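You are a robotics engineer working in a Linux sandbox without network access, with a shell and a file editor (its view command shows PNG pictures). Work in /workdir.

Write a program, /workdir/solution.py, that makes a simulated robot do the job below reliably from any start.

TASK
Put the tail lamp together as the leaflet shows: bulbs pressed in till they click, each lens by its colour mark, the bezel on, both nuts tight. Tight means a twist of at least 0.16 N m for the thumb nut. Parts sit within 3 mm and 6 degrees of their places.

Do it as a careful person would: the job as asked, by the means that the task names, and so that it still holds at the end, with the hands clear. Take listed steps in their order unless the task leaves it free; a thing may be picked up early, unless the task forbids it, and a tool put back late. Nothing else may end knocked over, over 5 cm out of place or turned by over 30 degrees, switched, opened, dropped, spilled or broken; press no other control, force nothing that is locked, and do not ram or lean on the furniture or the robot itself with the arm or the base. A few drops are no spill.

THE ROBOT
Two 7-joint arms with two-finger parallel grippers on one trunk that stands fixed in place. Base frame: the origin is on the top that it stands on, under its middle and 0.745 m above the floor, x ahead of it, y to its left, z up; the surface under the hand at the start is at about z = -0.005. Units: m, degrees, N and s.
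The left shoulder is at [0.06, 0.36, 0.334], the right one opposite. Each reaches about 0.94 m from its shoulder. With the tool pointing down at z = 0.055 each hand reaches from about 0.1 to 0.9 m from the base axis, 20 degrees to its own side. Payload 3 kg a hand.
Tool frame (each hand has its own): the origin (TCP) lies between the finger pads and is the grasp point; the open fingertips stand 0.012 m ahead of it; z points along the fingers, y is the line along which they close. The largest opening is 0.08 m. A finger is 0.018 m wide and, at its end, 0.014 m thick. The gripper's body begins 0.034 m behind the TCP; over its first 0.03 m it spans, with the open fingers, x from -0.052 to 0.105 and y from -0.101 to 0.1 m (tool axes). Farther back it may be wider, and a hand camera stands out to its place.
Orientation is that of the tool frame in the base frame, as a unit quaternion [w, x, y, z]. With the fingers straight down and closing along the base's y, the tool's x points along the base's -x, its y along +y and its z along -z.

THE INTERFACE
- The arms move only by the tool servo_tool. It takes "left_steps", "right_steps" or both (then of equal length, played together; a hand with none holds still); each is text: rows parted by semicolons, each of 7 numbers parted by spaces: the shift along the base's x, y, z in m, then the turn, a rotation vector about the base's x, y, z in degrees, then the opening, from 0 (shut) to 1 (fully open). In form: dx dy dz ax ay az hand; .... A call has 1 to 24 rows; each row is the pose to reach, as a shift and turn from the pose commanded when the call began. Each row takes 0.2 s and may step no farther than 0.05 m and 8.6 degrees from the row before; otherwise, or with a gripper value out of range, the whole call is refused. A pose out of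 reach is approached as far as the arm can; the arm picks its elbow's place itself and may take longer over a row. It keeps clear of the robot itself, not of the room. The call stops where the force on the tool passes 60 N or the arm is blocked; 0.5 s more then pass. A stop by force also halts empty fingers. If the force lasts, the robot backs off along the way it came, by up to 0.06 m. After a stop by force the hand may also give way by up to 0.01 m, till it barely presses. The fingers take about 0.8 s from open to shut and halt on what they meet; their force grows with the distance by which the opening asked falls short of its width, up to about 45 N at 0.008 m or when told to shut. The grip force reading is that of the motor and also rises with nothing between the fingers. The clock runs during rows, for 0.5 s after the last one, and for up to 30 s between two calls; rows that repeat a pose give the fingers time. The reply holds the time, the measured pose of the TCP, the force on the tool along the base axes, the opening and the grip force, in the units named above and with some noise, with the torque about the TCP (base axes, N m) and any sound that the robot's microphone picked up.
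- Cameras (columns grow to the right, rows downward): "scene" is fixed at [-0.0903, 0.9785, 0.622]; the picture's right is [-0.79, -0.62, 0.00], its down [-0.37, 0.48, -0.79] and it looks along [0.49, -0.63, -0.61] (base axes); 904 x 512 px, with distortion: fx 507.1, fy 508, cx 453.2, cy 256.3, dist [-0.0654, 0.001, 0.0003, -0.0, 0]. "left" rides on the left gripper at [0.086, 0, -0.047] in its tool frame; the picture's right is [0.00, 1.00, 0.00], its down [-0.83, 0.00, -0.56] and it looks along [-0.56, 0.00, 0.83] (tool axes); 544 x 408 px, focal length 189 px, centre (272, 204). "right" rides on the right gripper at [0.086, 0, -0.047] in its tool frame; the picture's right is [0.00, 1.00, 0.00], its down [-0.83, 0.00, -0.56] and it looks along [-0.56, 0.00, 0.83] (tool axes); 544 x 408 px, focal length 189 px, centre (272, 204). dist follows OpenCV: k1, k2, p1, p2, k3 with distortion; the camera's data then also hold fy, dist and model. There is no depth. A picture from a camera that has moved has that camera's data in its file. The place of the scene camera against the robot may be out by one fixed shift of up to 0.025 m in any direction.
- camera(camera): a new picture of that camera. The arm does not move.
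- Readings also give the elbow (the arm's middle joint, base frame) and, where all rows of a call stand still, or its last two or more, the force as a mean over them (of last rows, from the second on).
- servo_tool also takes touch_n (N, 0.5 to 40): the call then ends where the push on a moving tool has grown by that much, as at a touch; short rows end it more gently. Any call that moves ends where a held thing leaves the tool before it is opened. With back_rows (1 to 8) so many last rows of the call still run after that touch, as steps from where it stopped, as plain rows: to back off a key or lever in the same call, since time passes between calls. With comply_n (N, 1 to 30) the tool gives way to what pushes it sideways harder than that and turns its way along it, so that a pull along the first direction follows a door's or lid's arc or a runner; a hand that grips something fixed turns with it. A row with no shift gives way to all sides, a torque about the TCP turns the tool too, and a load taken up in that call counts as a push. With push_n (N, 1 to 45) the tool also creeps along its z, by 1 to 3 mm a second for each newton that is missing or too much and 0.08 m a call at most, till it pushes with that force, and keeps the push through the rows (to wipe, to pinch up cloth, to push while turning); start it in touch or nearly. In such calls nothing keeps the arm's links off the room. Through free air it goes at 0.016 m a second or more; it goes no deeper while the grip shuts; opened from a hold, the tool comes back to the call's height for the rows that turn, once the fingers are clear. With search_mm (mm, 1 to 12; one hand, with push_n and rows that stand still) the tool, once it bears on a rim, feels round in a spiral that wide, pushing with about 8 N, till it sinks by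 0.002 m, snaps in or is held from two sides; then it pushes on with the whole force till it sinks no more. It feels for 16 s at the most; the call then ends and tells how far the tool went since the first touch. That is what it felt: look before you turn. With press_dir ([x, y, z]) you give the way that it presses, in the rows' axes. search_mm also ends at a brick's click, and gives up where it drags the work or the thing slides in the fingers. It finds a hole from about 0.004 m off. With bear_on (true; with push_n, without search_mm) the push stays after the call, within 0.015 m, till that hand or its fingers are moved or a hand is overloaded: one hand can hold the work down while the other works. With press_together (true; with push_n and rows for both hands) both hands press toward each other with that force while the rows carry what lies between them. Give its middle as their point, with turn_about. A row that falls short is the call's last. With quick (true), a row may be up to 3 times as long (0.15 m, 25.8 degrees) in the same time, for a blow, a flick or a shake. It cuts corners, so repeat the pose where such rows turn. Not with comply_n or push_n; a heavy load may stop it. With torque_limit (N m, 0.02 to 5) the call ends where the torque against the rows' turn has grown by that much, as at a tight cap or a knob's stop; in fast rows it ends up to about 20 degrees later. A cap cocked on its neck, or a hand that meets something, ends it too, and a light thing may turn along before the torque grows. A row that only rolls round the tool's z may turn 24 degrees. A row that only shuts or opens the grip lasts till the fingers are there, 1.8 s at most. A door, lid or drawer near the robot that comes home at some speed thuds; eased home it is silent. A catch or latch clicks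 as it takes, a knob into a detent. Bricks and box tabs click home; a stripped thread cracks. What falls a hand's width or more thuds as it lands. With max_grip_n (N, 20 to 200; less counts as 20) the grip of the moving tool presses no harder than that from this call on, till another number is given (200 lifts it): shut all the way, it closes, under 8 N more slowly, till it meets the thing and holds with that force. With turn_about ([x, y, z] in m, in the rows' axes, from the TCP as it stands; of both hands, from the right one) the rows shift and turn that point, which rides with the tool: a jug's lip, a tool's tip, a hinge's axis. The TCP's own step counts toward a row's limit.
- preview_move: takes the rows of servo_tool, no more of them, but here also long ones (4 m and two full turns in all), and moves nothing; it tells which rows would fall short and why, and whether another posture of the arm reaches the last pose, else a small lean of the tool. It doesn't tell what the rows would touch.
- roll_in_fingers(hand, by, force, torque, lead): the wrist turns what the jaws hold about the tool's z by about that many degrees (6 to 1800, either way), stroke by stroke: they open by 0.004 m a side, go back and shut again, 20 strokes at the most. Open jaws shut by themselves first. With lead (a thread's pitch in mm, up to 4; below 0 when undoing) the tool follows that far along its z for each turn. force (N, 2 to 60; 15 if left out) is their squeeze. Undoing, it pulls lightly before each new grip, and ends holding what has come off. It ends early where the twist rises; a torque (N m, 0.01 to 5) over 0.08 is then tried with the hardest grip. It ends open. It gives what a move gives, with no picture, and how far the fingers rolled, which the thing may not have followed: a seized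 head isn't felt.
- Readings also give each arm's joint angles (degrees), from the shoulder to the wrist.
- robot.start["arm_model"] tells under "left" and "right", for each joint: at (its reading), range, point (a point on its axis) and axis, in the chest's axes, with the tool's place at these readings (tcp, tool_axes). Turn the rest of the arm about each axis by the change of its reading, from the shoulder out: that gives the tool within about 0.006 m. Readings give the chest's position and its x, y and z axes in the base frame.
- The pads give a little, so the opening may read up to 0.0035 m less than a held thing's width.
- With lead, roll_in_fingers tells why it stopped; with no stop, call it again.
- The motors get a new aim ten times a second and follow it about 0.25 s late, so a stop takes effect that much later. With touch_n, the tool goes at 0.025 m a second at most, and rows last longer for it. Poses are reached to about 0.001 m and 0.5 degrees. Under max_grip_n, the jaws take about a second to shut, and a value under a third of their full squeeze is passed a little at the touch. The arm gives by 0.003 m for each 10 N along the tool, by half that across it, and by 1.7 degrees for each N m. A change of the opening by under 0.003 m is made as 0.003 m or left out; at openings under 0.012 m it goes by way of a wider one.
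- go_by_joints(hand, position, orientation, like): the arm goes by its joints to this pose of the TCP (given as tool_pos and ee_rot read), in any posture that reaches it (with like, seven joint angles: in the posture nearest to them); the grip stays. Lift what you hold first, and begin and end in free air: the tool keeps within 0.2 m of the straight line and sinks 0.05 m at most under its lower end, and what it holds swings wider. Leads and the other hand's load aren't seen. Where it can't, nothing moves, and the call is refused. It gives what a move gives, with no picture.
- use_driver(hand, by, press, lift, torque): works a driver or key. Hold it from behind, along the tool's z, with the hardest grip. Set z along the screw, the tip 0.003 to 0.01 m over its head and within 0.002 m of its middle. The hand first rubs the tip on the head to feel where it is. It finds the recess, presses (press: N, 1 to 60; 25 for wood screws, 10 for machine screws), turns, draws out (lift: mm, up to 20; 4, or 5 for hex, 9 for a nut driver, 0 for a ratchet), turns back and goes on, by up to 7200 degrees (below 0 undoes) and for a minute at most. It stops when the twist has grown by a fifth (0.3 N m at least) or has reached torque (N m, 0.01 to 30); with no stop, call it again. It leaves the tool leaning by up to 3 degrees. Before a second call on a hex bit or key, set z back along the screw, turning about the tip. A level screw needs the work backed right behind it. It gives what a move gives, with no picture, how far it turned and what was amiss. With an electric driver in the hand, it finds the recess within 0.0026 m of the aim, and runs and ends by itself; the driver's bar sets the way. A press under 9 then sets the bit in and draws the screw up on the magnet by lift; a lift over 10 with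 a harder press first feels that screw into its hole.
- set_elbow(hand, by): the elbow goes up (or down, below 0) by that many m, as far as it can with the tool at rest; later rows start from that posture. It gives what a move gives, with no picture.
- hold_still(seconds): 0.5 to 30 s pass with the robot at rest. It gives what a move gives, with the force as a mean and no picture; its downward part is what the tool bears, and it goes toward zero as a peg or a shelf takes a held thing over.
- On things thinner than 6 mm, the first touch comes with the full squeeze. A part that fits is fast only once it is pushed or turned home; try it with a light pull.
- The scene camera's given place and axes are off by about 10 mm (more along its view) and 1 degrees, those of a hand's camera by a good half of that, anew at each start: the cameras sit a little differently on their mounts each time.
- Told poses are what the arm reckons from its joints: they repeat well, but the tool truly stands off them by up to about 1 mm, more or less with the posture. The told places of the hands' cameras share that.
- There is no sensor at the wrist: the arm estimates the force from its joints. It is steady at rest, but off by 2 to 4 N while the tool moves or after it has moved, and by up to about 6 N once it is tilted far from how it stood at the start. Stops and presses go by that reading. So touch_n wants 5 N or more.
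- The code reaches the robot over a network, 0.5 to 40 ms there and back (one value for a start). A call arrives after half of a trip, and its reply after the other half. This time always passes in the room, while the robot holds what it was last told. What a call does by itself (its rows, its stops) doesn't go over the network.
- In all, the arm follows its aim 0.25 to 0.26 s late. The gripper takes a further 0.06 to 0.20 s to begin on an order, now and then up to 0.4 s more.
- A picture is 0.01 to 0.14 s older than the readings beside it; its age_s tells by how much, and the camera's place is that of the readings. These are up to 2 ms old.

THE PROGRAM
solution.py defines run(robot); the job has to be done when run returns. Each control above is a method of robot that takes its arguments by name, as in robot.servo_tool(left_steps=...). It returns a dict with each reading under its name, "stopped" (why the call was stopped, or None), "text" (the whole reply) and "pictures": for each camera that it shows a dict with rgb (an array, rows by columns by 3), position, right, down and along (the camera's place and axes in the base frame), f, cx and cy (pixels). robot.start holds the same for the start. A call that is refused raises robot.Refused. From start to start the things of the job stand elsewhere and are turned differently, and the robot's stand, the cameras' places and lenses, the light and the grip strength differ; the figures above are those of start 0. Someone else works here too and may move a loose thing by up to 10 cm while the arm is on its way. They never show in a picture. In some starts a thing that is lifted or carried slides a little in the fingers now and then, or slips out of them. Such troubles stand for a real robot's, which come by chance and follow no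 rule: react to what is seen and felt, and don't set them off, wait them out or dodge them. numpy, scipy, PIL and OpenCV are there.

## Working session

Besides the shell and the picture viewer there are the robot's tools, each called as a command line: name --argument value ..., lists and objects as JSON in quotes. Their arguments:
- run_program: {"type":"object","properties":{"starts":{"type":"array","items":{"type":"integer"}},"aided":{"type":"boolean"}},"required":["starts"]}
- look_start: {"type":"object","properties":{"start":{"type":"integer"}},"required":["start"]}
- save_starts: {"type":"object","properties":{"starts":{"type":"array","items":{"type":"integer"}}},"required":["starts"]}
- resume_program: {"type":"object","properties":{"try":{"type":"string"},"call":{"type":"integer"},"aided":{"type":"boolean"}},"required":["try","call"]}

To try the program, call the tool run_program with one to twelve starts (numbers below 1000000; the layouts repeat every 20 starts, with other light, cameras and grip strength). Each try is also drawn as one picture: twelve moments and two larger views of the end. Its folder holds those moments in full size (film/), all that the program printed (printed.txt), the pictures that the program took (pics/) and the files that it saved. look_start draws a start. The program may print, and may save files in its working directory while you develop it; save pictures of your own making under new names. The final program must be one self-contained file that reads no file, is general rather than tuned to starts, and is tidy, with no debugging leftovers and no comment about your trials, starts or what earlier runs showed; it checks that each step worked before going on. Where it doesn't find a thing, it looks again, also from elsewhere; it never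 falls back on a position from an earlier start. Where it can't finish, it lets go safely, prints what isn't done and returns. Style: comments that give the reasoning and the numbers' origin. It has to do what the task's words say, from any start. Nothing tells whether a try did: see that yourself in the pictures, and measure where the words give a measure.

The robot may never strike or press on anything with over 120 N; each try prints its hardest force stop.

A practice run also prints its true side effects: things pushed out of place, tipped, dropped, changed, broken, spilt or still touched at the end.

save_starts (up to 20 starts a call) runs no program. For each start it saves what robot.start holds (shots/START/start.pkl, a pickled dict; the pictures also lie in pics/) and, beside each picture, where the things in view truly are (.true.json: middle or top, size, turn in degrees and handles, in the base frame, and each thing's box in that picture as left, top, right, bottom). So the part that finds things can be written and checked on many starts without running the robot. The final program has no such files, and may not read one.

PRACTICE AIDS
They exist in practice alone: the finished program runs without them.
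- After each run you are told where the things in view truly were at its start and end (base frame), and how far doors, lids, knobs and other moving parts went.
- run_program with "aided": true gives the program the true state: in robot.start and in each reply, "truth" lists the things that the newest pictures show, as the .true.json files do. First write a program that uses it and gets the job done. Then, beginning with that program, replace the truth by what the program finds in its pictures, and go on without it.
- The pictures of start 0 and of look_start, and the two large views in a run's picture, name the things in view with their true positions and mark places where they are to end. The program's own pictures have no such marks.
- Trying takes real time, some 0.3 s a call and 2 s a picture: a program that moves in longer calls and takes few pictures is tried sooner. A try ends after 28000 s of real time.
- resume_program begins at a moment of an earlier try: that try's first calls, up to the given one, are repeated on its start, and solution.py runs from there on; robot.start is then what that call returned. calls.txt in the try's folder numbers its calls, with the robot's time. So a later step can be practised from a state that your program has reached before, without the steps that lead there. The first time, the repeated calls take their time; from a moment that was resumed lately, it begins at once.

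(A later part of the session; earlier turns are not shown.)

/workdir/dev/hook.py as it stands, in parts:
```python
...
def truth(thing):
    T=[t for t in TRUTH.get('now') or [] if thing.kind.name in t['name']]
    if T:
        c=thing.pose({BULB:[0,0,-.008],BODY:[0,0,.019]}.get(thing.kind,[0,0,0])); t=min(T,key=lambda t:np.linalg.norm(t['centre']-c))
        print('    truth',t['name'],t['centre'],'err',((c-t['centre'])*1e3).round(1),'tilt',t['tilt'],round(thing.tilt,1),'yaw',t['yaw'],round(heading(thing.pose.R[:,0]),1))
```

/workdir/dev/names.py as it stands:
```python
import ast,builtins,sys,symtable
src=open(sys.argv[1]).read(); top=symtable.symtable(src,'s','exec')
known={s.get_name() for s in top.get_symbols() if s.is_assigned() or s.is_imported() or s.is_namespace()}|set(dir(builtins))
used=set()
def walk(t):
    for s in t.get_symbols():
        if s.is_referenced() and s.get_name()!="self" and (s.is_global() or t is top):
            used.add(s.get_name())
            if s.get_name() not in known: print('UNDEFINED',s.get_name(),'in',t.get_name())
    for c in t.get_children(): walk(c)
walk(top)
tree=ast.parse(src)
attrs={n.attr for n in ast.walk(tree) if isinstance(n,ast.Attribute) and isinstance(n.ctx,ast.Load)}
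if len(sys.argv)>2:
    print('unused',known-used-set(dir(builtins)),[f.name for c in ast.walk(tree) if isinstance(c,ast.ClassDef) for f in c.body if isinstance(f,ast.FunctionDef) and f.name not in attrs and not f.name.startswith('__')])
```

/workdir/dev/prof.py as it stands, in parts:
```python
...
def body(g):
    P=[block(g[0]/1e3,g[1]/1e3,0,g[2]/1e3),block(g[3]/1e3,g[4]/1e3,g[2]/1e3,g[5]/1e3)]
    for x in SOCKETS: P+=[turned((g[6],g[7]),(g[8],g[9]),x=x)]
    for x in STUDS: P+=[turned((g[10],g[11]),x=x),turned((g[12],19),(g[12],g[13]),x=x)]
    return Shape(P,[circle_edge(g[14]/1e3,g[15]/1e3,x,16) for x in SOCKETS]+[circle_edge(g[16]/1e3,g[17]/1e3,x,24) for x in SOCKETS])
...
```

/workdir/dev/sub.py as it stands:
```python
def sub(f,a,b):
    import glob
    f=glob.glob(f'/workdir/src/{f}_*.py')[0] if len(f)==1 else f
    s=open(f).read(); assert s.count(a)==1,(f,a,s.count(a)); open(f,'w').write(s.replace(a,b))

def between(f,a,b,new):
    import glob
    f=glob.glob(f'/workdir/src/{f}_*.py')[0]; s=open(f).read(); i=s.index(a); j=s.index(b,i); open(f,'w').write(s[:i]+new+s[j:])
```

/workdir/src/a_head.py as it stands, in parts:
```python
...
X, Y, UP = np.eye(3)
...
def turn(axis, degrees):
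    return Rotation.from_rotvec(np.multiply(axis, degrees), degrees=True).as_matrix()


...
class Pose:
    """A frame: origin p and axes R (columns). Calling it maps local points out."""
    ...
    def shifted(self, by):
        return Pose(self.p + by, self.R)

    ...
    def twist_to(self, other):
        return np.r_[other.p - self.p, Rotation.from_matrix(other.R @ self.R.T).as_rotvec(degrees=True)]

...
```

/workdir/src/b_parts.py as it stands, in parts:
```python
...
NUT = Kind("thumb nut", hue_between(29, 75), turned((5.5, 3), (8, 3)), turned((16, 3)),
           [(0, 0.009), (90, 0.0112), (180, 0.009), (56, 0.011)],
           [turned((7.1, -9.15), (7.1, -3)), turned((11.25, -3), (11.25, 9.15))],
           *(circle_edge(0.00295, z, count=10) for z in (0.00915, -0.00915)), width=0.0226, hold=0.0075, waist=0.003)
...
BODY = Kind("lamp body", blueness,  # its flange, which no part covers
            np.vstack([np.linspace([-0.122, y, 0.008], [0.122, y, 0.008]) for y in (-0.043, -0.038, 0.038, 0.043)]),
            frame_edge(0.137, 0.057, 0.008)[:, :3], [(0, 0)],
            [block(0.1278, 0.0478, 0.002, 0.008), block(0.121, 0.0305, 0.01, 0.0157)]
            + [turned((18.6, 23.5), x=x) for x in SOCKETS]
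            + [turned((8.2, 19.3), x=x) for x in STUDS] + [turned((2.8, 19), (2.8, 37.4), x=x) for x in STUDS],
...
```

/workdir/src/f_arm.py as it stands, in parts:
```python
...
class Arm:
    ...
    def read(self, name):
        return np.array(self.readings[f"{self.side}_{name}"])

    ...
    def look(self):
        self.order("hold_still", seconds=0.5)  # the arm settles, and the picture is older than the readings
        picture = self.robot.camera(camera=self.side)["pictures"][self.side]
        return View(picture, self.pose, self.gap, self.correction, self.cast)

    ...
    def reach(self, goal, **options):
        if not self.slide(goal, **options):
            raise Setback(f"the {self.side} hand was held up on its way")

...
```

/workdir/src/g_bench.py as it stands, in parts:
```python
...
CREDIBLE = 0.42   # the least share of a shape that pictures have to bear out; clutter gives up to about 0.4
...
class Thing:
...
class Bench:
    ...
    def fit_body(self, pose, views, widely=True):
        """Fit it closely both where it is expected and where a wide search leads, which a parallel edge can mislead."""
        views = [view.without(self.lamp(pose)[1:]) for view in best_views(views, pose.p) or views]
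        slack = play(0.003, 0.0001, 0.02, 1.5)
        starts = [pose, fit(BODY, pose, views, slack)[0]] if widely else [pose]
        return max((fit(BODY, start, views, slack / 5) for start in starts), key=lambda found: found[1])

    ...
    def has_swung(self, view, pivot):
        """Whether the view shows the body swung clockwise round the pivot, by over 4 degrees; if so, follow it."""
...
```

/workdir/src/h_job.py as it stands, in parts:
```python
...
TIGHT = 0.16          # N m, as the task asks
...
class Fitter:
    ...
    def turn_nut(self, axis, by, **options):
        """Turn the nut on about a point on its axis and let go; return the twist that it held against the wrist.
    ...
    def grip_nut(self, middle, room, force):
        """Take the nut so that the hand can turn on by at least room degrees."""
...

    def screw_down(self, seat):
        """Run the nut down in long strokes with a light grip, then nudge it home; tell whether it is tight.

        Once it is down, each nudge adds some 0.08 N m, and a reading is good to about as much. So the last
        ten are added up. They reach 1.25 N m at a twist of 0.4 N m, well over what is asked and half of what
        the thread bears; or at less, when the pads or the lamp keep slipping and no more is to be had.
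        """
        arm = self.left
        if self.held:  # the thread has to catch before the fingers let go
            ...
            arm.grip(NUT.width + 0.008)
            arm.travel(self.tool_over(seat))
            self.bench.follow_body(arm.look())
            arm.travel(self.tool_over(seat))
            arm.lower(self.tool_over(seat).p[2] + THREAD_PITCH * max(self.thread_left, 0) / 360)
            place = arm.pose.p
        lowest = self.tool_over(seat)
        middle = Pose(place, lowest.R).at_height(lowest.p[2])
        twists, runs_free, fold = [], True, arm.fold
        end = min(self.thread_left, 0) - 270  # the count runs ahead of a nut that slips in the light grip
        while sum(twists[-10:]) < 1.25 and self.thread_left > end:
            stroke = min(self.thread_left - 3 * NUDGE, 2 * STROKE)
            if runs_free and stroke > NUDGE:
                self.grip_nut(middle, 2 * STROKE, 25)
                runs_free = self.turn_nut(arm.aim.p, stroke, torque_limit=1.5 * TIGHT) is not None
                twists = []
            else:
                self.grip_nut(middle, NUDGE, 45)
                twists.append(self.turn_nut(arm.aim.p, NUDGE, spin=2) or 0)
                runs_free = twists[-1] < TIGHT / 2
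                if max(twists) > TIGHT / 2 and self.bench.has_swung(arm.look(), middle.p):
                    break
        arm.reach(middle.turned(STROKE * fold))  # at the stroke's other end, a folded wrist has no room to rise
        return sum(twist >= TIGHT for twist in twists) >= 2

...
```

```bash
cd /workdir && cat src/f_arm.py src/g_bench.py
```

```text
# ---------------------------------------------------------------- the arms

FULL_GAP = 0.08
COLUMN = np.array([0.06, 0.36, 0])  # the foot of the left arm
POST = np.zeros(3)                  # the trunk's, between the arms
# From the arm model: nearer to its column than this, an arm that points down runs out
# of elbow and has to fold its wrist over. That in turn limits how high it can hover.
FOLD_RADIUS = 0.32
HOVER_BY_RADIUS = [0.16, 0.19, 0.22, FOLD_RADIUS], [0.07, 0.09, 0.105, 0.115]


class Arm:
    """One arm with its gripper and camera. Both arms share the newest readings."""

    def __init__(self, robot, side, readings):
        self.robot, self.side, self.readings = robot, side, readings
        self.sign = 1 if side == "left" else -1
        self.column = COLUMN * [1, self.sign, 1]
        # Rows count from the commanded pose, so that one is tracked beside the measured one.
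        self.aim, self.opening = self.pose, FULL_GAP
        self.correction, self.cast = Pose(), 1
        self.sounds = ""

    def read(self, name):
        return np.array(self.readings[f"{self.side}_{name}"])

    @property
    def pose(self):
        return Pose(self.read("tool_pos"), Rotation.from_quat(np.roll(self.read("ee_rot"), -1)).as_matrix())

    @property
    def gap(self):
        return float(self.read("finger_gap"))

    @property
    def fold(self):
        """The way (-1, 0 or 1) the wrist is folded: the forearm rolled over and the wrist bent backward."""
        roll, bend = self.read("joint angles")[4:6]
        return int(np.sign(roll)) if abs(roll) > 90 and bend < 20 else 0

    @property
    def is_holding(self):
        return self.opening == 0 and self.gap > 0.004

    def order(self, control, **arguments):
        try:
            reply = getattr(self.robot, control)(**arguments)
        except self.robot.Refused as refusal:
            raise Setback(f"{control} was refused: {refusal}") from None
        self.readings.update(reply)
        self.sounds += str(reply.get("heard") or "")
        return reply

    def look(self):
        self.order("hold_still", seconds=0.5)  # the arm settles, and the picture is older than the readings
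        picture = self.robot.camera(camera=self.side)["pictures"][self.side]
        return View(picture, self.pose, self.gap, self.correction, self.cast)

    def follow(self, path, **options):
        """Go through these poses, one a row; tell whether nothing stopped it."""
        for start in range(0, len(path), 24):
            leg = path[start:start + 24]
            rows = [" ".join(f"{v:.5f}" for v in (*self.aim.twist_to(pose), self.opening / FULL_GAP)) for pose in leg]
            reply = self.order("servo_tool", **{f"{self.side}_steps": ";".join(rows)}, **options)
            if reply["stopped"] or "out of reach" in reply["text"] or "push_n" in options:
                self.aim = self.pose
                return False
            self.aim = leg[-1]
        return True

    def slide(self, goal, step=0.03, spin=8, **options):
        """Go straight toward goal, by at most step and spin a row."""
        twist = self.aim.twist_to(goal)
        count = np.ceil(max(1, np.linalg.norm(twist[:3]) / step, np.linalg.norm(twist[3:]) / spin))
        return self.follow([self.aim.moved(twist * row / count) for row in np.arange(1, count + 1)], **options)

    def reach(self, goal, **options):
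        if not self.slide(goal, **options):
            raise Setback(f"the {self.side} hand was held up on its way")

    def grip(self, opening, force=30):
        self.opening = min(opening, FULL_GAP)
        self.slide(self.aim, max_grip_n=force)

    def take_over(self, other, width):
        """Close on what the other hand holds, which lets go only once this one feels the right width."""
        opening = self.opening
        self.grip(0, 28)
        if abs(self.gap - width) > 0.004:
            self.grip(opening)
            raise Setback(f"the {self.side} hand missed what the other holds")
        other.grip(other.gap + 0.012)

    def lower(self, z, force=6):
        """Go straight down toward the height z; tell whether the hand or its load touched something."""
        goal = self.aim.at_height(z)
        if self.slide(goal, step=0.003, touch_n=force):
            return False
        if not self.readings["stopped"]:
            raise Setback(f"the {self.side} hand cannot reach down there")
        self.aim = goal.at_height(self.pose.p[2])
        return True

    def wiggle_past(self, z):
        """Creep down past the height z, darting about within 1.4 mm, so that a close-fitting part finds its way in."""
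        self.lower(z + 0.002, 12)
        middle, heights = self.aim, np.arange(z + 0.002, z - 0.004, -0.00009)
        # The golden angle spreads the places evenly over the disc; some 20 of them pass in 2 mm of descent.
        path = [middle.at_height(height).shifted(turn(UP, 137.5 * row) @ X * 0.0014 * np.sqrt(0.755 * row % 1))
                .turned(0.4 * np.sin(1.1 * row)) for row, height in enumerate(heights)]
        self.follow(path + [middle.at_height(heights[-1])], touch_n=20)  # rubbing inside the fit takes about 10 N

    def bearings(self, pose):
        """Distance and heading of a pose from the column, and the tool's yaw against that heading."""
        azimuth = heading(pose.p - self.column)
        return flat_distance(pose.p, self.column), azimuth, wrap(heading(pose.R[:, 1]) - 90 - azimuth)

    def wrist_turn(self, pose, fold):
        """About how far the last joint is from the middle of its range (-45, give or take 164)."""
        return wrap(self.sign * self.bearings(pose)[2] - 160 * fold + 45)

    def fold_for(self, pose):
        """The way (-1, 0 or 1) to fold the wrist for a pose that points down; the present one if it will do."""
        leeway = 0.008 * (flat_distance(pose.p, self.aim.p) < 0.02)  # a small correction is no reason to change
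        if self.bearings(pose)[0] > FOLD_RADIUS + (0.02 + leeway if self.fold else -0.005 - leeway):
            return 0
        return min((1, -1), key=lambda fold: abs(self.wrist_turn(pose, fold)) * (fold != self.fold or
                                                                               abs(self.wrist_turn(pose, fold)) > 120))

    def strain(self, pose):
        return abs(self.wrist_turn(pose, self.fold_for(pose)))

    def can_reach(self, pose):
        """Whether a pose that points down is in reach."""
        radius, _, yaw = self.bearings(pose)
        # Near the column the camera has to be on the far side.
        least_yaw = np.interp(radius, [0.14, 0.16, 0.19, 0.21, 0.215], [181, 160, 140, 100, 0])
        return radius < 0.78 and abs(yaw) >= least_yaw and self.strain(pose) < 156 - 15 * abs(self.fold_for(pose))

    def posture_for(self, pose, fold):
        """Joint angles that are right at the gates, and elsewhere good enough to pick among the solutions."""
        azimuth, last = self.bearings(pose)[1], self.wrist_turn(pose, fold) - 45
        middle = [9, 53 * fold, 150, 162 * fold, -26] if fold else [-9, 0, 168, 0, 21]
        return [-self.sign * azimuth - 48 * fold, *middle, last]

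    def pose_in(self, posture):
        """Where the arm model has the tool at these joint angles."""
        model = self.robot.start["arm_model"][self.side]
        pose = Pose(model["tcp"], np.transpose(model["tool_axes"]))
        for point, axis, angle in reversed(list(zip(model["point"], model["axis"], posture - model["at"]))):
            pose = Pose(point, turn(axis, angle)) * Pose(point).inverse() * pose
        return pose.shifted(self.robot.start["chest position"])

    def swing(self, goal, posture=None):
        """Go by the joints."""
        posture = self.posture_for(goal, self.fold) if posture is None else posture
        orientation = np.roll(Rotation.from_matrix(goal.R).as_quat(), 1)
        reply = self.order("go_by_joints", hand=self.side, position=goal.p.tolist(),
                           orientation=orientation.tolist(), like=[float(angle) for angle in posture])
        self.aim = self.pose if reply["stopped"] else goal
        if reply["stopped"]:
            raise Setback(f"the {self.side} arm was stopped on its way")

    def hover(self, pose):
        """The pose, raised if need be so that the hand and its load clear all parts."""
        return pose.at_height(max(pose.p[2], np.interp(self.bearings(pose)[0], *HOVER_BY_RADIUS)))

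    def gate(self, azimuth, yaw, fold):
        """A pose on a ring round the column, where the hand is free to turn any way."""
        place = [0.265, 0, 0.12] if fold else [0.335, 0, 0.125]
        return pointing_down(self.column + turn(UP, azimuth) @ place, azimuth + yaw)

    def rise(self):
        goal = self.hover(self.aim)
        if goal.p[2] > self.aim.p[2] + 0.002:
            self.slide(goal, step=0.02)
        # A push leaves the commanded pose deeper than the tool stood; in free air the two agree again.
        if np.linalg.norm(self.pose.p - self.aim.p) > 0.0015:
            self.aim = self.pose
            self.slide(goal)

    def withdraw(self):
        self.rise()
        if self.aim.p[2] < 0.15:
            self.slide(self.gate(*self.bearings(self.aim)[1:], self.fold))

    def refold(self, fold):
        """Change the wrist's fold, by way of none."""
        self.withdraw()
        if fold != self.fold:
            inward = -52 * self.sign  # the hand swings out; here it is far from the leaflet and the table's edges
            self.swing(self.gate(inward, self.bearings(self.aim)[2], self.fold))
            for stage in (0, fold) if fold and self.fold else (fold,):
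                goal = self.posture_for(self.gate(inward, self.sign * (160 * stage - 45), stage), stage)
                # The hand tips by 20 degrees on the way, which with a load is allowed only bit by bit.
                for posture in np.linspace(self.read("joint angles"), goal, 8)[1:]:
                    self.swing(self.pose_in(posture), posture)

    def travel(self, goal):
        """Hover over a pose that points down. Long ways go by the joints, since long rows let the elbow wander."""
        twist, fold = self.aim.twist_to(goal), self.fold_for(goal)
        wrist_turns = self.wrist_turn(self.aim, fold) - self.wrist_turn(goal, fold)
        if np.linalg.norm(twist[:2]) > 0.12 or fold != self.fold or abs(wrist_turns) > 60:
            self.refold(fold)
            self.swing(self.gate(*self.bearings(goal)[1:], fold))
        self.rise()
        self.reach(self.hover(goal))

    def let_go(self):
        self.grip(self.gap + 0.01)
        self.rise()

    def set_down(self, pose):
        """Lower what the hand holds toward a pose until it touches, and leave it there."""
        self.travel(pose)
        self.unload(pose.p[2])

    def unload(self, z):
        if self.is_holding:
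            self.lower(z)
            self.let_go()

    def park(self):
        goal = pointing_down(self.column + turn(UP, 40 * self.sign) @ [0.4, 0, 0.32], 40 * self.sign)
        if np.linalg.norm(goal.p - self.aim.p) > 0.01:
            self.refold(0)
            self.swing(goal)


# ---------------------------------------------------------------- what is known of the table

# How many there are of each part; the large come first, so that no detail of theirs is taken for a small one.
PARTS = {**dict.fromkeys(LENSES, 1), BEZEL: 1, NUT: 2, BULB: 3}
IN_PLACE = 0.003  # the task's tolerance
CREDIBLE = 0.42   # the least share of a shape that pictures have to bear out; clutter gives up to about 0.4


@dataclass(eq=False)
class Thing:
    kind: Kind
    pose: Pose

    def carried_by(self, frame):
        return Thing(self.kind, frame * self.pose)

    @property
    def points(self):
        return self.pose(np.vstack(self.kind.solids + [self.kind.edges[:, :3]]))

    @property
    def top(self):
        return self.points[:, 2].max()

    @property
    def tilt(self):
        return angle_between(self.pose.axis, UP)

    @property
    def is_upright(self):
        return self.tilt < 30

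    @property
    def has_toppled(self):
        """For a bulb it is usual to lie on its side."""
        return self.kind is not BULB and not self.is_upright


class Bench:
    """The table's height and the things on it, as last seen."""

    def __init__(self, table):
        self.table = table
        self.leaflet = self.body = self.area = None
        self.views, self.lens_order, self.trays, self.rings, self.loose = [], [], [], [], []
        self.mounted = []  # their poses count from the body

    def update(self, views):
        """Find everything anew in views of the whole table."""
        self.leaflet = self.best_match(LEAFLET, views)
        # The leaflet shows pictures of all the parts, which must not be taken for them.
        self.views = [view.without([self.leaflet]) for view in views]
        self.trays = [self.best_match(kind, self.views) for kind in TRAYS]
        self.find_body()
        self.area = mat_area(views, self.table) & (flat_distance(abs(MAP), COLUMN) > 0.14)  # the arms are white too
        self.loose = []
        for kind, count in PARTS.items():
            missing = count - sum(thing.kind is kind for thing in self.mounted)
            # A part has to be somewhere, so even a doubtful sighting is worth a closer look.
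            self.loose += self.sightings(kind, 0.7 * CREDIBLE)[:missing] if missing else []
        self.rings = self.sightings(RING, CREDIBLE)
        self.rings += [Thing(RING, thing.pose.at_height(self.trays[0].top))  # a standing bulb hides its ring
                       for thing in self.loose if thing.kind is BULB and thing.is_upright]

    def best_match(self, kind, views):
        fits = []
        for place, yaw, score in likely_places(kind, views, self.table, 3):
            pose = Pose([*place, self.table], turn(UP, yaw))
            pose, support = fit(kind, pose, best_views(views, pose.p), play(0.004, 0.0005, 0.1, 2))
            fits.append((pose, score * support))
        if not fits:
            raise Setback(f"the {kind.name} is not to be seen")
        return Thing(kind, max(fits, key=lambda found: found[1])[0])

    def ground(self, place):
        on_tray = any((abs(tray.pose.local([*place[:2], 0])) < tray.kind.inside.max(0))[:2].all() for tray in self.trays)
        return self.table + TRAY_FLOOR * on_tray

    def lamp(self, pose=None):
        """The body and the parts on it."""
        return [thing.carried_by(pose or self.body) for thing in (Thing(BODY, Pose()), *self.mounted)]

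    def obstacles(self, but=None):
        things = [self.leaflet, *self.trays, *self.rings, *self.loose, *([] if but and but.kind is BODY else self.lamp())]
        return np.vstack([thing.points for thing in things if thing is not but])

    def fit_body(self, pose, views, widely=True):
        """Fit it closely both where it is expected and where a wide search leads, which a parallel edge can mislead."""
        views = [view.without(self.lamp(pose)[1:]) for view in best_views(views, pose.p) or views]
        slack = play(0.003, 0.0001, 0.02, 1.5)
        starts = [pose, fit(BODY, pose, views, slack)[0]] if widely else [pose]
        return max((fit(BODY, start, views, slack / 5) for start in starts), key=lambda found: found[1])

    def mark_colours(self, pose):
        """For each colour mark, how much it is like each lens. From behind, the body's ridge hides the marks."""
        marks = []
        for mark in pose(MARKS):
            colours = [sample(view.rgb, view.project(mark + circle(0.002, 0))).mean(0)
                       for view in best_views(self.views, mark, 6) if pose.local(view.camera.p)[1] < 0.5 * view.camera.p[2]]
            marks.append(np.median(colours, 0) if colours else np.zeros(3))
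        return np.transpose([kind.likeness(np.array(marks)) for kind in LENSES])

    def find_body(self):
        """Its shape is the same from both ends; the colour marks, along one side, tell which is which."""
        fits = [self.fit_body(Pose([*place, self.table], turn(UP, yaw)), self.views)
                for place, yaw, _ in likely_places(BODY, self.views, self.table, 3)]
        pose, support = max(fits, key=lambda found: found[1], default=(None, 0))
        if support < CREDIBLE:
            raise Setback("the lamp body is not to be seen")
        ways = pose, pose * Pose(R=turn(UP, 180))
        if self.body:
            self.body = max(ways, key=lambda way: way.R[:, 0] @ self.body.R[:, 0])
            return
        readings = [(np.trace(colours[:, order]), way, [LENSES[i] for i in order])
                    for way, colours in zip(ways, map(self.mark_colours, ways))
                    for order in itertools.permutations(range(3))]
        print('marks', np.round([r[0] for r in readings], 2), 'support', round(support, 2))  # dbg
        _, self.body, self.lens_order = max(readings, key=lambda reading: reading[0])

    def follow_body(self, view, widely=True):
        pose, support = self.fit_body(self.body, [view], widely)
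        print('  body', round(support, 2), (self.body.twist_to(pose) * [1e3, 1e3, 1e3, 1, 1, 1]).round(1))  # dbg
        if support < CREDIBLE:
            raise Setback("the lamp body is not where it was")
        self.body = pose

    def has_swung(self, view, pivot):
        """Whether the view shows the body swung clockwise round the pivot, by over 4 degrees; if so, follow it."""
        swung = (Pose(pivot, turn(UP, -by)) * self.body.shifted(-pivot) for by in range(13))
        pose, support = max((self.fit_body(pose, [view], widely=False) for pose in swung), key=lambda found: found[1])
        print('  swung', round(support, 2), round(self.body.twist_to(pose)[5], 1))  # dbg
        truth(Thing(BODY, pose))  # dbg
        truth(Thing(NUT, Pose(pivot)))  # dbg
        if support < CREDIBLE or self.body.twist_to(pose)[5] > -4:
            return False
        self.body = pose
        return True

    def sightings(self, kind, least):
        """Things of this kind in the views, the surest first, apart from where something else is known to be."""
        taken = np.vstack([self.body(np.r_[np.outer(SOCKETS + STUDS, X), MARKS - 0.006 * X, MARKS + 0.006 * X])]
                          + [thing.pose(thing.kind.inside) for thing in self.loose + self.lamp()[1:]])
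        # On its head, only the flange of the white lens is white.
        guises = [kind, replace(kind, inside=kind.sole * [1, 1, -1])] if kind is LENSES[0] else [kind]
        found = [pose_at(kind, place, yaw, self.views, self.ground(place)) for guise in guises
                 for place, yaw, _ in likely_places(guise, self.views, self.table, 14 if kind.width < 0.03 else 7, self.area)
                 if flat_distance(taken, place).min() > 0.01]
        found.sort(key=lambda sighting: -sighting[1])
        print('  sight', kind.name, [(round(float(s), 2), p.p.round(4).tolist(), round(angle_between(p.axis, UP))) for p, s in found if s > 0.25])  # dbg
        return [Thing(kind, pose) for pose, score in found if score > least]

    def reconsider(self, thing, view):
        """From afar it is hard to tell which way a part has toppled; a view from above it settles that."""
        thing.pose, _ = pose_at(thing.kind, thing.pose.p[:2], 0, [view, *self.views], self.ground(thing.pose.p))

    def follow(self, thing, view):
        """Place a loose thing anew. Only of the bezel does one view tell height and tilt; of others they are kept."""
        slack = play(0.003, 0.002, 1.5, 1) if thing.kind is BEZEL else play(0.004, 0.0002, 0.2, 2)
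        pose, support = fit(thing.kind.outline, thing.pose, [view], slack)
        print('  follow', round(support, 2), (thing.pose.twist_to(pose)[:3] * 1e3).round(1))  # dbg
        if support < CREDIBLE:
            raise Setback(f"the {thing.kind.name} is not where it was")
        thing.pose = with_base_found(pose, [view], 12) if thing.kind is BULB and not thing.is_upright else pose

    def near_seat(self, seat, views):
        """The part that the views show on its seat or within a few mm of it, if any."""
        part = seat.carried_by(self.body)
        taller = [thing for thing in self.lamp()[1:] if thing.top > part.top - 0.001]
        views = [view.without(taller) for view in best_views(views, part.pose.p)]
        # With its height kept, a part that sits too high shows in a single view as shifted.
        pose, score = fit(part.kind.outline, part.pose, views, play(0.002, 0.003 if len(views) > 1 else 0.0003, 1, 1))
        score *= stands_out(part.kind, pose, views)
        print('  filled', round(score, 2), round(stands_out(part.kind, pose, views), 2), ((self.body.local(pose.p) - seat.pose.p) * 1e3).round(1), round(angle_between(pose.axis, UP), 1))  # dbg
        truth(part)  # dbg
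        return Thing(part.kind, pose) if score > CREDIBLE else None

    def sits_on(self, part, seat, high=IN_PLACE):
        """Whether a part was seen, and within the task's 3 mm and 6 degrees of its place."""
        if not part:
            return False
        off = self.body.local(part.pose.p) - seat.pose.p
        return np.hypot(*off[:2]) < IN_PLACE and off[2] < high and part.tilt < 6

    def open_spots(self, column):
        """Places on or between the trays, well away from all things and in easy reach from this column; the best first."""
        spots = MAP[::5, ::5].reshape(-1, 2)
        spots = spots[Delaunay(np.vstack([tray.points[:, :2] for tray in self.trays])).find_simplex(spots) >= 0]
        spots = np.c_[spots, np.full(len(spots), self.table)]
        spots = spots[(self.leaflet.pose.local(spots)[:, 0] < -HAND_RADIUS)
                      & (flat_distance(spots, column) > FOLD_RADIUS) & (flat_distance(spots, POST) > 2 * HAND_RADIUS)]
        points = self.obstacles()
        tall = points[points[:, 2] > self.table + 0.04]  # these reach up to the palm, which needs 6 cm more
        room = np.minimum(*(cKDTree(group[:, :2]).query(spots[:, :2])[0] - more for group, more in ((points, 0), (tall, 0.06))))
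        print('  spot', room.max())  # dbg
        return spots[np.argsort(0.02 * flat_distance(spots, column) - np.minimum(room, 0.06))][:max(np.sum(room > 0.04), 30)]

    def roomy_place(self):
        """The nearest pose of the body at which the hand clears the column and the leaflet at all seats."""
        others = np.vstack([thing.points for thing in (self.leaflet, *self.trays, *self.loose)])
        twists = np.mgrid[-12:13, -12:13, 0:1, 0:1, 0:1, -15:16].reshape(6, -1).T * [0.01, 0.01, 0, 0, 0, 5]
        for twist in twists[np.argsort(np.linalg.norm(twists * [1, 1, 0, 0, 0, 0.0016], axis=1))]:
            seats = self.body.moved(twist)(np.outer(SOCKETS + STUDS, X))
            # The column is 0.11 in radius; at the palm's height the leaflet has leant back by 0.03 at least.
            room = min(flat_distance(seats, COLUMN).min() - 0.11, 0.03 - self.leaflet.pose.local(seats)[:, 0].max())
            if room < HAND_RADIUS + 0.005 * twist.any():
                continue
            way = [self.body.moved(share * twist) for share in (0.3, 0.6, 1) if twist.any()]
            if not any((abs(pose.local(others)) < [0.133, 0.053, 0.05]).all(1).any() for pose in way):  # 5 mm all round
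                return self.body.moved(twist)
        raise Setback("there is no room to work on the lamp body")
```

```bash
cd /workdir && cat src/d_calib.py src/e_find.py; cat dev/build.sh dev/hook.py dev/sub.py dev/s.sh dev/sw.py
```

```text
# ---------------------------------------------------------------- calibration

GRID = 0.05  # the cutting mat's squares


def colour_cast(views):
    """The camera's tint, read off the palest things in sight: the leaflet, the fingers."""
    pixels = np.vstack([view.rgb[::3, ::3].reshape(-1, 3) for view in views])
    pixels = pixels[pixels.max(1) < 245]
    palest = pixels[pixels.min(1) >= np.percentile(pixels.min(1), 93)]
    return np.median(palest / palest.mean(1, keepdims=True), 0)


def grid_pixels(view):
    """Pixels on the middle of the mat's pale lines, and the heading of the line at each."""
    mat = cv2.erode(is_mat(cv2.blur(view.rgb, (5, 5))) & view.clear, np.ones((9, 9)))
    grey = np.log(view.rgb.mean(2) + 10)
    du, dv, duu, duv, dvv = (ndimage.gaussian_filter(grey, 1.5, order)
                             for order in ((0, 1), (1, 0), (0, 2), (1, 1), (2, 0)))
    bend = np.maximum(np.hypot((duu - dvv) / 2, duv) - (duu + dvv) / 2, 1e-9)
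    angle = np.arctan2(2 * duv, duu - dvv) / 2
    to_crest = (dv * np.cos(angle) - du * np.sin(angle)) / bend
    found = np.nonzero(mat & (bend > 0.003) & (abs(to_crest) < 0.5))
    along = np.c_[np.cos(angle[found]), np.sin(angle[found])]
    uv = np.transpose(found[::-1]) + along[:, ::-1] * [-1, 1] * to_crest[found][:, None]
    places = view.on_level(uv, 0)
    near = flat_distance(places, view.camera.p) < 0.35
    return uv[near], heading((view.on_level(uv + along, 0) - places)[near].T)


def calibrate(views):
    """From views with the hand open: how the camera truly sits on its mount, and the table's height.

    The finger pads fix its place against the tool; the mat's grid fixes its tilt and the height.
    """
    mounts = [view.tool.inverse() * view.told for view in views]
    mount = mounts[0].moved(np.mean([mounts[0].twist_to(other) for other in mounts], 0))
    # In the mean picture the fingers stay sharp while the room behind them fades.
    hand = copy.copy(views[0])
    hand.rgb, hand.camera, hand.clear = np.mean([view.rgb for view in views], 0), mount, np.ones_like(hand.clear)
    _, _, normals = hand.trace(Pose(), PAD_EDGES)
    shifts = np.mgrid[-16:17, -16:17, -20:21:2].reshape(3, -1).T / 1000
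    uv = hand.project(PAD_EDGES[:, :3] - (shifts @ mount.R.T)[:, None])
    grey = np.log(hand.rgb.mean(2) + 10)
    steps = sample(grey, uv + 1.5 * normals) - sample(grey, uv - 1.5 * normals)
    best = np.argmax(np.sqrt(abs(steps.reshape(len(uv), -1, 8).mean(2))).sum(1))
    pad_pixels = uv[best] + normals * find_edges(hand.rgb, uv[best], normals, 3)[0][:, None]

    lines = [grid_pixels(view) for view in views]
    grid_yaw = np.angle(sum(np.exp(4j * np.radians(headings)).sum() for _, headings in lines), deg=True) / 4
    families = {quarter: [uv[abs(wrap(2 * (headings - grid_yaw - quarter))) < 20] for uv, headings in lines]
                for quarter in (0, 90)}

    def misfit(values):  # in pixels
        correction, (table, yaw, roll) = Pose().moved(values[:6]), values[6:]
        hand.camera = Pose(R=turn(UP, roll)) * mount * correction  # the last joint's reading is a little off
        errors = [2 * ((hand.project(PAD_EDGES[:, :3]) - pad_pixels) * normals).sum(1)] * 20  # they count most
        for view in views:
            view.camera = view.told * correction
        for quarter, family in families.items():
            places = np.vstack([view.on_level(pixels, table) for view, pixels in zip(views, family)])
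            phases = np.exp(2j * np.pi / GRID * places @ turn(UP, yaw + quarter) @ Y)
            errors.append(np.angle(phases * phases.sum().conj()) * GRID / (2 * np.pi) * hand.focal / hand.told.p[2])
        return np.concatenate(errors)

    values = np.r_[shifts[best], 0, 0, 0, -0.005, grid_yaw, 0]
    for tolerance in (2, 0.3):
        values = least_squares(misfit, values, loss="cauchy", f_scale=tolerance, x_scale="jac", max_nfev=25).x
    if np.median(abs(misfit(values))) > 0.8:
        raise Setback("the camera could not be calibrated")
    return Pose().moved(values[:6]), values[6]


# ---------------------------------------------------------------- finding things

CELL = 0.002
# The part of the table that the left hand can work on, as a map.
MAP = np.dstack(np.mgrid[0:0.72:CELL, -0.42:0.9:CELL])


def from_above(view, z, cells=MAP):
    """The view as a map of whatever lies at height z, and how steeply it sees each cell."""
    uv = view.project(np.dstack([cells, np.full(cells.shape[:2], z)]))
    steepness = np.cos(np.arctan2(flat_distance(cells, view.camera.p), view.camera.p[2] - z))
    return sample(view.rgb, uv), np.float32(steepness * view.shows(uv))


def mat_area(views, table):
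    """The map's cells that lie over the cutting mat, less a margin: the table's rim has the nuts' colour."""
    green = sum((2.0 * is_mat(rgb) - 1) * steepness ** 10 for rgb, steepness in (from_above(view, table) for view in views))
    patches, _ = ndimage.label(ndimage.binary_opening(green > 0, iterations=3))
    cells = np.argwhere((patches > 0) & (np.bincount(patches.ravel())[patches] > (0.1 / CELL) ** 2))
    area = cv2.fillConvexPoly(np.zeros(green.shape, np.uint8), cv2.convexHull(np.int32(cells[:, ::-1])), 1)
    return ndimage.binary_erosion(area, iterations=5)


def likely_places(kind, views, table, count, area=True):
    """Where, and turned how, the map looks most like the kind does from above."""
    maps, steepness = zip(*(from_above(view, table + kind.rests[0][1] + kind.inside[0, 2] + 0.002) for view in views))
    weights = np.array(steepness) ** 10 + 1e-9
    likeness = cv2.GaussianBlur(np.float32(np.average(kind.likeness(np.array(maps)), 0, weights)), (0, 0), 1)
    half = int(np.linalg.norm(kind.outside, axis=1).max() / CELL) + 2
    scores, yaws = np.zeros((2, *likeness.shape), np.float32)
    for yaw in kind.yaws:
        stencil = np.zeros((2 * half + 1, 2 * half + 1), np.float32)
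        for points, sign in ((kind.inside, 1), (kind.outside, -1)):
            np.add.at(stencil, tuple(np.int32((turn(UP, yaw) @ points.T)[:2] / CELL + half + 0.5)), sign / len(points))
        score = cv2.filter2D(likeness, -1, stencil) * (np.max(steepness, 0) > 0.6)
        scores, yaws = np.maximum(score, scores), np.where(score > scores, yaw, yaws)
    peaks = np.nonzero((scores == ndimage.maximum_filter(scores, 15)) & (scores > 0.12) & area)
    return [(MAP[peaks][i], yaws[peaks][i], scores[peaks][i]) for i in np.argsort(-scores[peaks])[:count]]


def best_views(views, point, count=3):
    showing = [view for view in views if view.shows(view.project(point))]
    return sorted(showing, key=lambda view: np.linalg.norm(view.camera.p - point))[:count]


def play(across, up, tilt, yaw):
    return np.array([across, across, up, tilt, tilt, yaw])


def with_base_found(bulb, views, within):
    """Turn a lying bulb so that its base covers the bright, yellowish streak beside the ball.

    The base mirrors the tray at its outline, so edges tell little about it.
    """
    poses = [bulb.turned(yaw) for yaw in sorted(range(-within, within, 3), key=abs)]
    points = np.array([[(0, y, -z) for z in (16, 19, 22, 25)] for y in (-11, 11, -5, -2.5, 0, 2.5, 5)]) / 1000
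    streak = 0
    for view in views:
        uv = view.project(np.array([pose(points) for pose in poses]))
        logs = np.log(sample(view.rgb, uv) + 15)
        tone = 4 * logs[..., 0] - 3 * logs[..., 2]
        rays = unit(np.array([pose(points[4]) for pose in poses]) - view.camera.p)
        past_ball = np.linalg.norm(np.cross(rays, bulb.p - view.camera.p), axis=-1) > 0.0135
        streak = streak + (tone[:, 2:].mean(1) - tone[:, :2].mean(1)) * past_ball * view.shows(uv[:, 4])
    return poses[np.argmax(streak.mean(1) + streak.min(1))]


def stands_out(kind, pose, views):
    """The share of its surroundings that a thing at this pose beats in its own colour."""
    shares = []
    for view in views:
        rim = outlines(kind, pose, view)[:, :3]
        inside = kind.sole if pose.axis[2] < -0.9 else kind.inside
        outside = rim + 0.005 * unit(rim) if kind.is_round else kind.outside
        pixels = (view.project(pose(points)) for points in (inside, outside))
        within, beside = (kind.likeness(sample(view.rgb, uv))[view.shows(uv)] for uv in pixels)
        if len(within) and len(beside):
            shares.append(np.mean(np.percentile(within, 30) > beside + 0.15))
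    return np.mean(sorted(shares)[-2:]) if shares else 0.0


def pose_at(kind, place, yaw, views, ground):
    """The way of lying at this place that the views bear out best, and how well (0 to 1)."""
    trials = []
    for rank, (tilt, height) in enumerate(kind.rests):
        point = np.r_[place, ground + height]
        near = best_views(views, point)
        for way in range(0, 360, 45) if tilt % 180 and kind is not BULB else [yaw]:
            pose = Pose(point, turn(UP, way) @ turn(Y, tilt))
            if kind in LENSES:  # the map smears a tall thing out along the line of sight
                pose, _ = fit(kind, pose, near, play(0.01, 0.0005, 0.1, 10), reach=14)
            if kind is BEZEL:  # it may lie across other things, so the ground says little of its height
                pose, _ = fit(kind, pose, near, play(0.005, 0.008, 6, 2), reach=14)
                point = pose.p
            pose, support = fit(kind.outline, pose, near, play(0.004, 0.003, 0.3, 20 if kind.is_round else 2))
            share, afloat = stands_out(kind, pose, near), max(abs(pose.p[2] - point[2]) - 0.0015, 0)
            merit = support * min(share, 0.75) - 0.01 * rank - 40 * afloat
            trials.append((merit, support * share - 12 * afloat, pose, point, near))
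    _, score, pose, point, near = max(trials, key=lambda trial: trial[0])
    if abs(pose.p[2] - point[2]) < 0.003:  # the ground tells its height better than distant views do
        pose = fit(kind.outline, pose.at_height(point[2]), near, play(0.002, 0.0001, 0.1, 1))[0]
    if kind is BULB and near and pose.axis[2] < 0.9:
        pose = with_base_found(pose, near, 180)
    # A glimpse between the masks proves little: together the views have to show the whole thing.
    in_sight = sum(view.shows(view.project(pose(kind.outside))).mean() for view in near)
    # Among the many ways that a toppled part can lie, one fits any blob somewhat.
    return pose, score * min(in_sight, 1) ** 2 - 0.08 * (kind is not BULB and pose.axis[2] < 0.9)
#!/bin/bash
# dev build: sources + hooks
cd /workdir; cat src/*.py dev/hook.py $@ > solution.py; python dev/names.py solution.py


# ---- dev hooks
import sys,pickle,time
np.set_printoptions(suppress=True,precision=4,linewidth=200)
SHOTS=[]; TRUTH={}
class Spy:
    def __init__(s,robot): s._r=robot; s.start=robot.start; s.Refused=robot.Refused; s.n=0; s.last=robot.start; s.log=open('log.txt','w',buffering=1); s.f=open('shots.pk','wb'); s.k=0
    def __getattr__(s,name):
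        def call(**kw):
            h=kw.get('hand') or ('right' if 'right_steps' in kw else 'left'); s.n+=1
            short={k:(v if not k.endswith('steps') else '%dx[%s]'%(v.count(';')+1,' '.join('%g'%round(float(a),4 if i<3 else 2) for i,a in enumerate(v.split(';')[-1].split())))) for k,v in kw.items() if k not in('orientation','hand')}
            short=' '.join(f"{k[:6]}={np.round(v,3).tolist() if isinstance(v,list) else v}" for k,v in short.items())
            try: r=getattr(s._r,name)(**kw)
            except s.Refused as e: print(f'#{s.n} REFUSED',name,short,e,file=s.log); raise
            if name=='camera':
                c=kw['camera']; pic=dict(r['pictures'][c]); q=s.last[c+'_ee_rot']
                pic.update(pose=(np.array(s.last[c+'_tool_pos']),Rotation.from_quat([*q[1:],q[0]]).as_matrix()),gap=s.last[c+'_finger_gap'],truth=r.get('truth'),h=c,tag=f'#{s.n}')
                pic['rgb']=cv2.imencode('.png',pic['rgb'],[16,1])[1]; pickle.dump(pic,s.f); s.f.flush(); TRUTH['now']=r.get('truth')
                print(f'#{s.n} shot {s.k}',file=s.log); s.k+=1
            else:
                s.last=r
                if name!='hold_still' or r.get('heard'):
                    extra=[l for l in r['text'].split('\n') if not l.startswith(('left_','right_','chest','time_s','truth','stopped','left joints allow','right joints allow'))]
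                    print(f"#{s.n} t{r['time_s']} {name[:5]} {h[0]} {short} -> {r[h+'_tool_pos']} F{r[h+'_wrist_force']} Tz{r[h+'_torque'][2]} g{r[h+'_finger_gap']}/{r[h+'_finger_force']} q{np.round(r[h+'_joint angles']).astype(int).tolist()}".replace(', ',' '),(r['stopped'] or '')[:60],' '.join(extra)[:260],file=s.log)
            return r
        return call
_run=run
def run(robot):
    spy=Spy(robot); out=sys.stdout; sys.stdout=spy.log; t=time.process_time()
    try: _run(spy)
    finally: sys.stdout=out; print('calls',spy.n,'shots',spy.k,'cpu',round(time.process_time()-t))
def truth(thing):
    T=[t for t in TRUTH.get('now') or [] if thing.kind.name in t['name']]
    if T:
        c=thing.pose({BULB:[0,0,-.008],BODY:[0,0,.019]}.get(thing.kind,[0,0,0])); t=min(T,key=lambda t:np.linalg.norm(t['centre']-c))
        print('    truth',t['name'],t['centre'],'err',((c-t['centre'])*1e3).round(1),'tilt',t['tilt'],round(thing.tilt,1),'yaw',t['yaw'],round(heading(thing.pose.R[:,0]),1))
def sub(f,a,b):
    import glob
    f=glob.glob(f'/workdir/src/{f}_*.py')[0] if len(f)==1 else f
    s=open(f).read(); assert s.count(a)==1,(f,a,s.count(a)); open(f,'w').write(s.replace(a,b))

def between(f,a,b,new):
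    import glob
    f=glob.glob(f'/workdir/src/{f}_*.py')[0]; s=open(f).read(); i=s.index(a); j=s.index(b,i); open(f,'w').write(s[:i]+new+s[j:])
#!/bin/bash
python /workdir/dev/sm.py "$1*" | grep -E "^---|Not f|The tail|!|\[#|SEARCH" | grep -v 'moved into the open' | cut -c1-${2:-300}
import sys,glob,re
for d in sorted(sum((glob.glob('/workdir/runs/'+a) for a in sys.argv[1:]),[])):
    out=''; on=False; n0=b0=None; b=None
    for l in open(d+'/log.txt'):
        w=l.split()
        if l.startswith('  stops'):
            on=True
            if ',' in w[1] and int(w[2])<40: out+=' '+w[1]
        m=re.search(r'truth lamp body .* yaw (\S+)',l)
        if m: b=float(m[1]); b0=b0 if on else b
        m=re.search(r'truth thumb nut .* yaw (\S+)',l)
        if m and not on: n0=float(m[1])
        if m and on: out+=f"T{(n0-float(m[1])-(b0-b)+180)%360-180:.0f}/{(b0-b+180)%360-180:.0f}"
        if l.startswith('  swung'): out+=f'[{w[1]} {-float(w[2])}]'
        if l.startswith(('==','The tail','Not f')):
            if on: print(d[-12:],out)
            on=False; out=''
```

```bash
cd /workdir && python dev/sw.py '073*' | cut -c1-700; ls runs | tail -20; ls dev
```

```text
073_start309  -2, 10,[0.65 -0.2]T-4/0 10,[0.63 -0.1]T2/0 16,[0.69 -0.0]T4/0 7,[0.73 -0.0]T5/0 -6,[0.74 -0.0]T4/0 22,[0.71 -0.1]T8/0 5,[0.7 5.1]T9/5T9/5T9/5
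073_start309  -6, 8, 8, -4, 13,[0.66 1.2]T10/1 23,[0.63 6.0]T10/6T10/6
073_start318  3, 4, 18,[0.84 0.3]T5/0 33,[0.9 0.8]T10/0 36,[0.88 5.0]T11/4T11/4
073_start318  17,[0.68 -0.1]T-10/0 15,[0.83 0.2]T-4/0 9,[0.8 0.3]T1/0 14,[0.86 0.1]T6/0 22,[0.8 0.0]T8/0 -10,[0.85 0.1]T8/0 27,[0.8 0.8]T9/0 28,[0.82 1.9]T11/2 20,[0.76 6.8]T13/6T13/6
073_start319  -2, 5, 23,[0.61 -0.0]T4/0 17,[0.69 0.4]T9/0 39,[0.68 1.4]T13/1 2,[0.64 6.2]T14/6T14/6
073_start319  1, -3, -4, 13,[0.68 0.2]T8/0 25,[0.66 0.3]T10/0 28,[0.64 0.3]T11/0 26,[0.67 3.0]T13/3 21,[0.66 8.3]T14/8T14/8T14/8
073_start404  -4, 8, 9,[0.45 0.1]T5/0 26,[0.76 -0.0]T11/0 33,[0.72 0.1]T16/0 51,[0.72 0.1]T20/0 43,[0.8 -0.2]T23/0T23/0
073_start404  2, -2, 22,[0.62 0.0]T1/0 19,[0.6 0.0]T6/0 30,[0.63 -0.0]T11/0 39,[0.65 0.0]T13/0 19,[0.64 -0.0]T13/0T13/0
071_start310
071_start311
071_start312
071_start313
071_start314
071_start315
071_start316
071_start317
071_start318
071_start329
072_start311
072_start312
072_start314
072_start319
072_start320
072_start321
073_start309
073_start318
073_start319
073_start404
base0.py
benches.pk
bodygrips.py
build.sh
cal0.py
calbody.py
cols.sh
cover.py
docal.py
env.py
ex1.py
ex2.py
ex3.py
ex4.py
ex5.py
ex6.py
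ex7.py
ex8.py
extra.py
geo.py
gridchk.py
held.pk
hook.py
kin.py
lg.sh
lib.py
lu.py
lu2.py
m.png
m2.png
mk.py
mkb.py
mo.py
mont.py
moved.py
names.py
p.sh
padfit.py
pr.py
prof.py
reach.py
restore.py
s.sh
sheetA.png
sheetB.png
slides.py
sm.py
spots.py
sub.py
sw.py
t.py
t1.py
t2.py
t3.py
t4.py
t5.py
t5x.py
t6.py
t7.py
t8.py
tab.py
tab.txt
tbez.py
tfind.py
tilts.py
tloose.py
tq.py
tr.py
vfind.py
x.py
z.py
```

```bash
cd /workdir && cat > /tmp/e.py <<'EOF'
exec(open('dev/sub.py').read())
between('g', '    def has_swung', '    def sightings', '''    def find_swing(self, view, pivot):
        """The body's pose in a view, if it may have swung clockwise round the pivot by up to 12 degrees."""
        swung = (Pose(pivot, turn(UP, -by)) * self.body.shifted(-pivot) for by in range(13))
        pose, support = max((self.fit_body(pose, [view], widely=False) for pose in swung), key=lambda found: found[1])
        print('  swung', round(support, 2), round(self.body.twist_to(pose)[5], 1))  # dbg
        truth(Thing(BODY, pose))  # dbg
        truth(Thing(NUT, Pose(pivot)))  # dbg
        return pose if support > CREDIBLE else self.body

''')
sub('h', '''    def screw_down(self, seat):''', '''    def drags_lamp(self, middle):
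        """Whether the nut turns the whole lamp on a slippery mat. If so, it gets one last nudge.

        For that the hand goes 4 mm down, which presses the lamp to the mat with 13 N, and it turns
        in a single row, so that the lamp's inertia helps too.
        """
        arm, bench = self.left, self.bench
        swung = bench.find_swing(arm.look(), middle.p)
        if bench.body.twist_to(swung)[5] > -4:
            return False
        bench.body = swung
        self.grip_nut(middle, 8, 45)
        arm.reach(arm.aim.shifted(-0.004 * UP))
        self.turn_nut(arm.aim.p, 8)
        arm.reach(arm.aim.shifted(0.004 * UP))
        bench.body = bench.find_swing(arm.look(), middle.p)
        return True

    def screw_down(self, seat):''')
sub('h', '''        twists, runs_free, fold = [], True, arm.fold
''', '''        twists, runs_free, dragged, fold = [], True, False, arm.fold
''')
sub('h', "and self.thread_left > end:", "and self.thread_left > end and not dragged:")
sub('h', '''                if max(twists) > TIGHT / 2 and self.bench.has_swung(arm.look(), middle.p):
                    break
''', '''                dragged = max(twists) > TIGHT / 2 and self.drags_lamp(middle)
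''')
sub('h', "for twist in twists) >= 2", "for twist in twists) + dragged >= 2")
EOF
python /tmp/e.py && bash dev/build.sh
```

```text
(no output)
```

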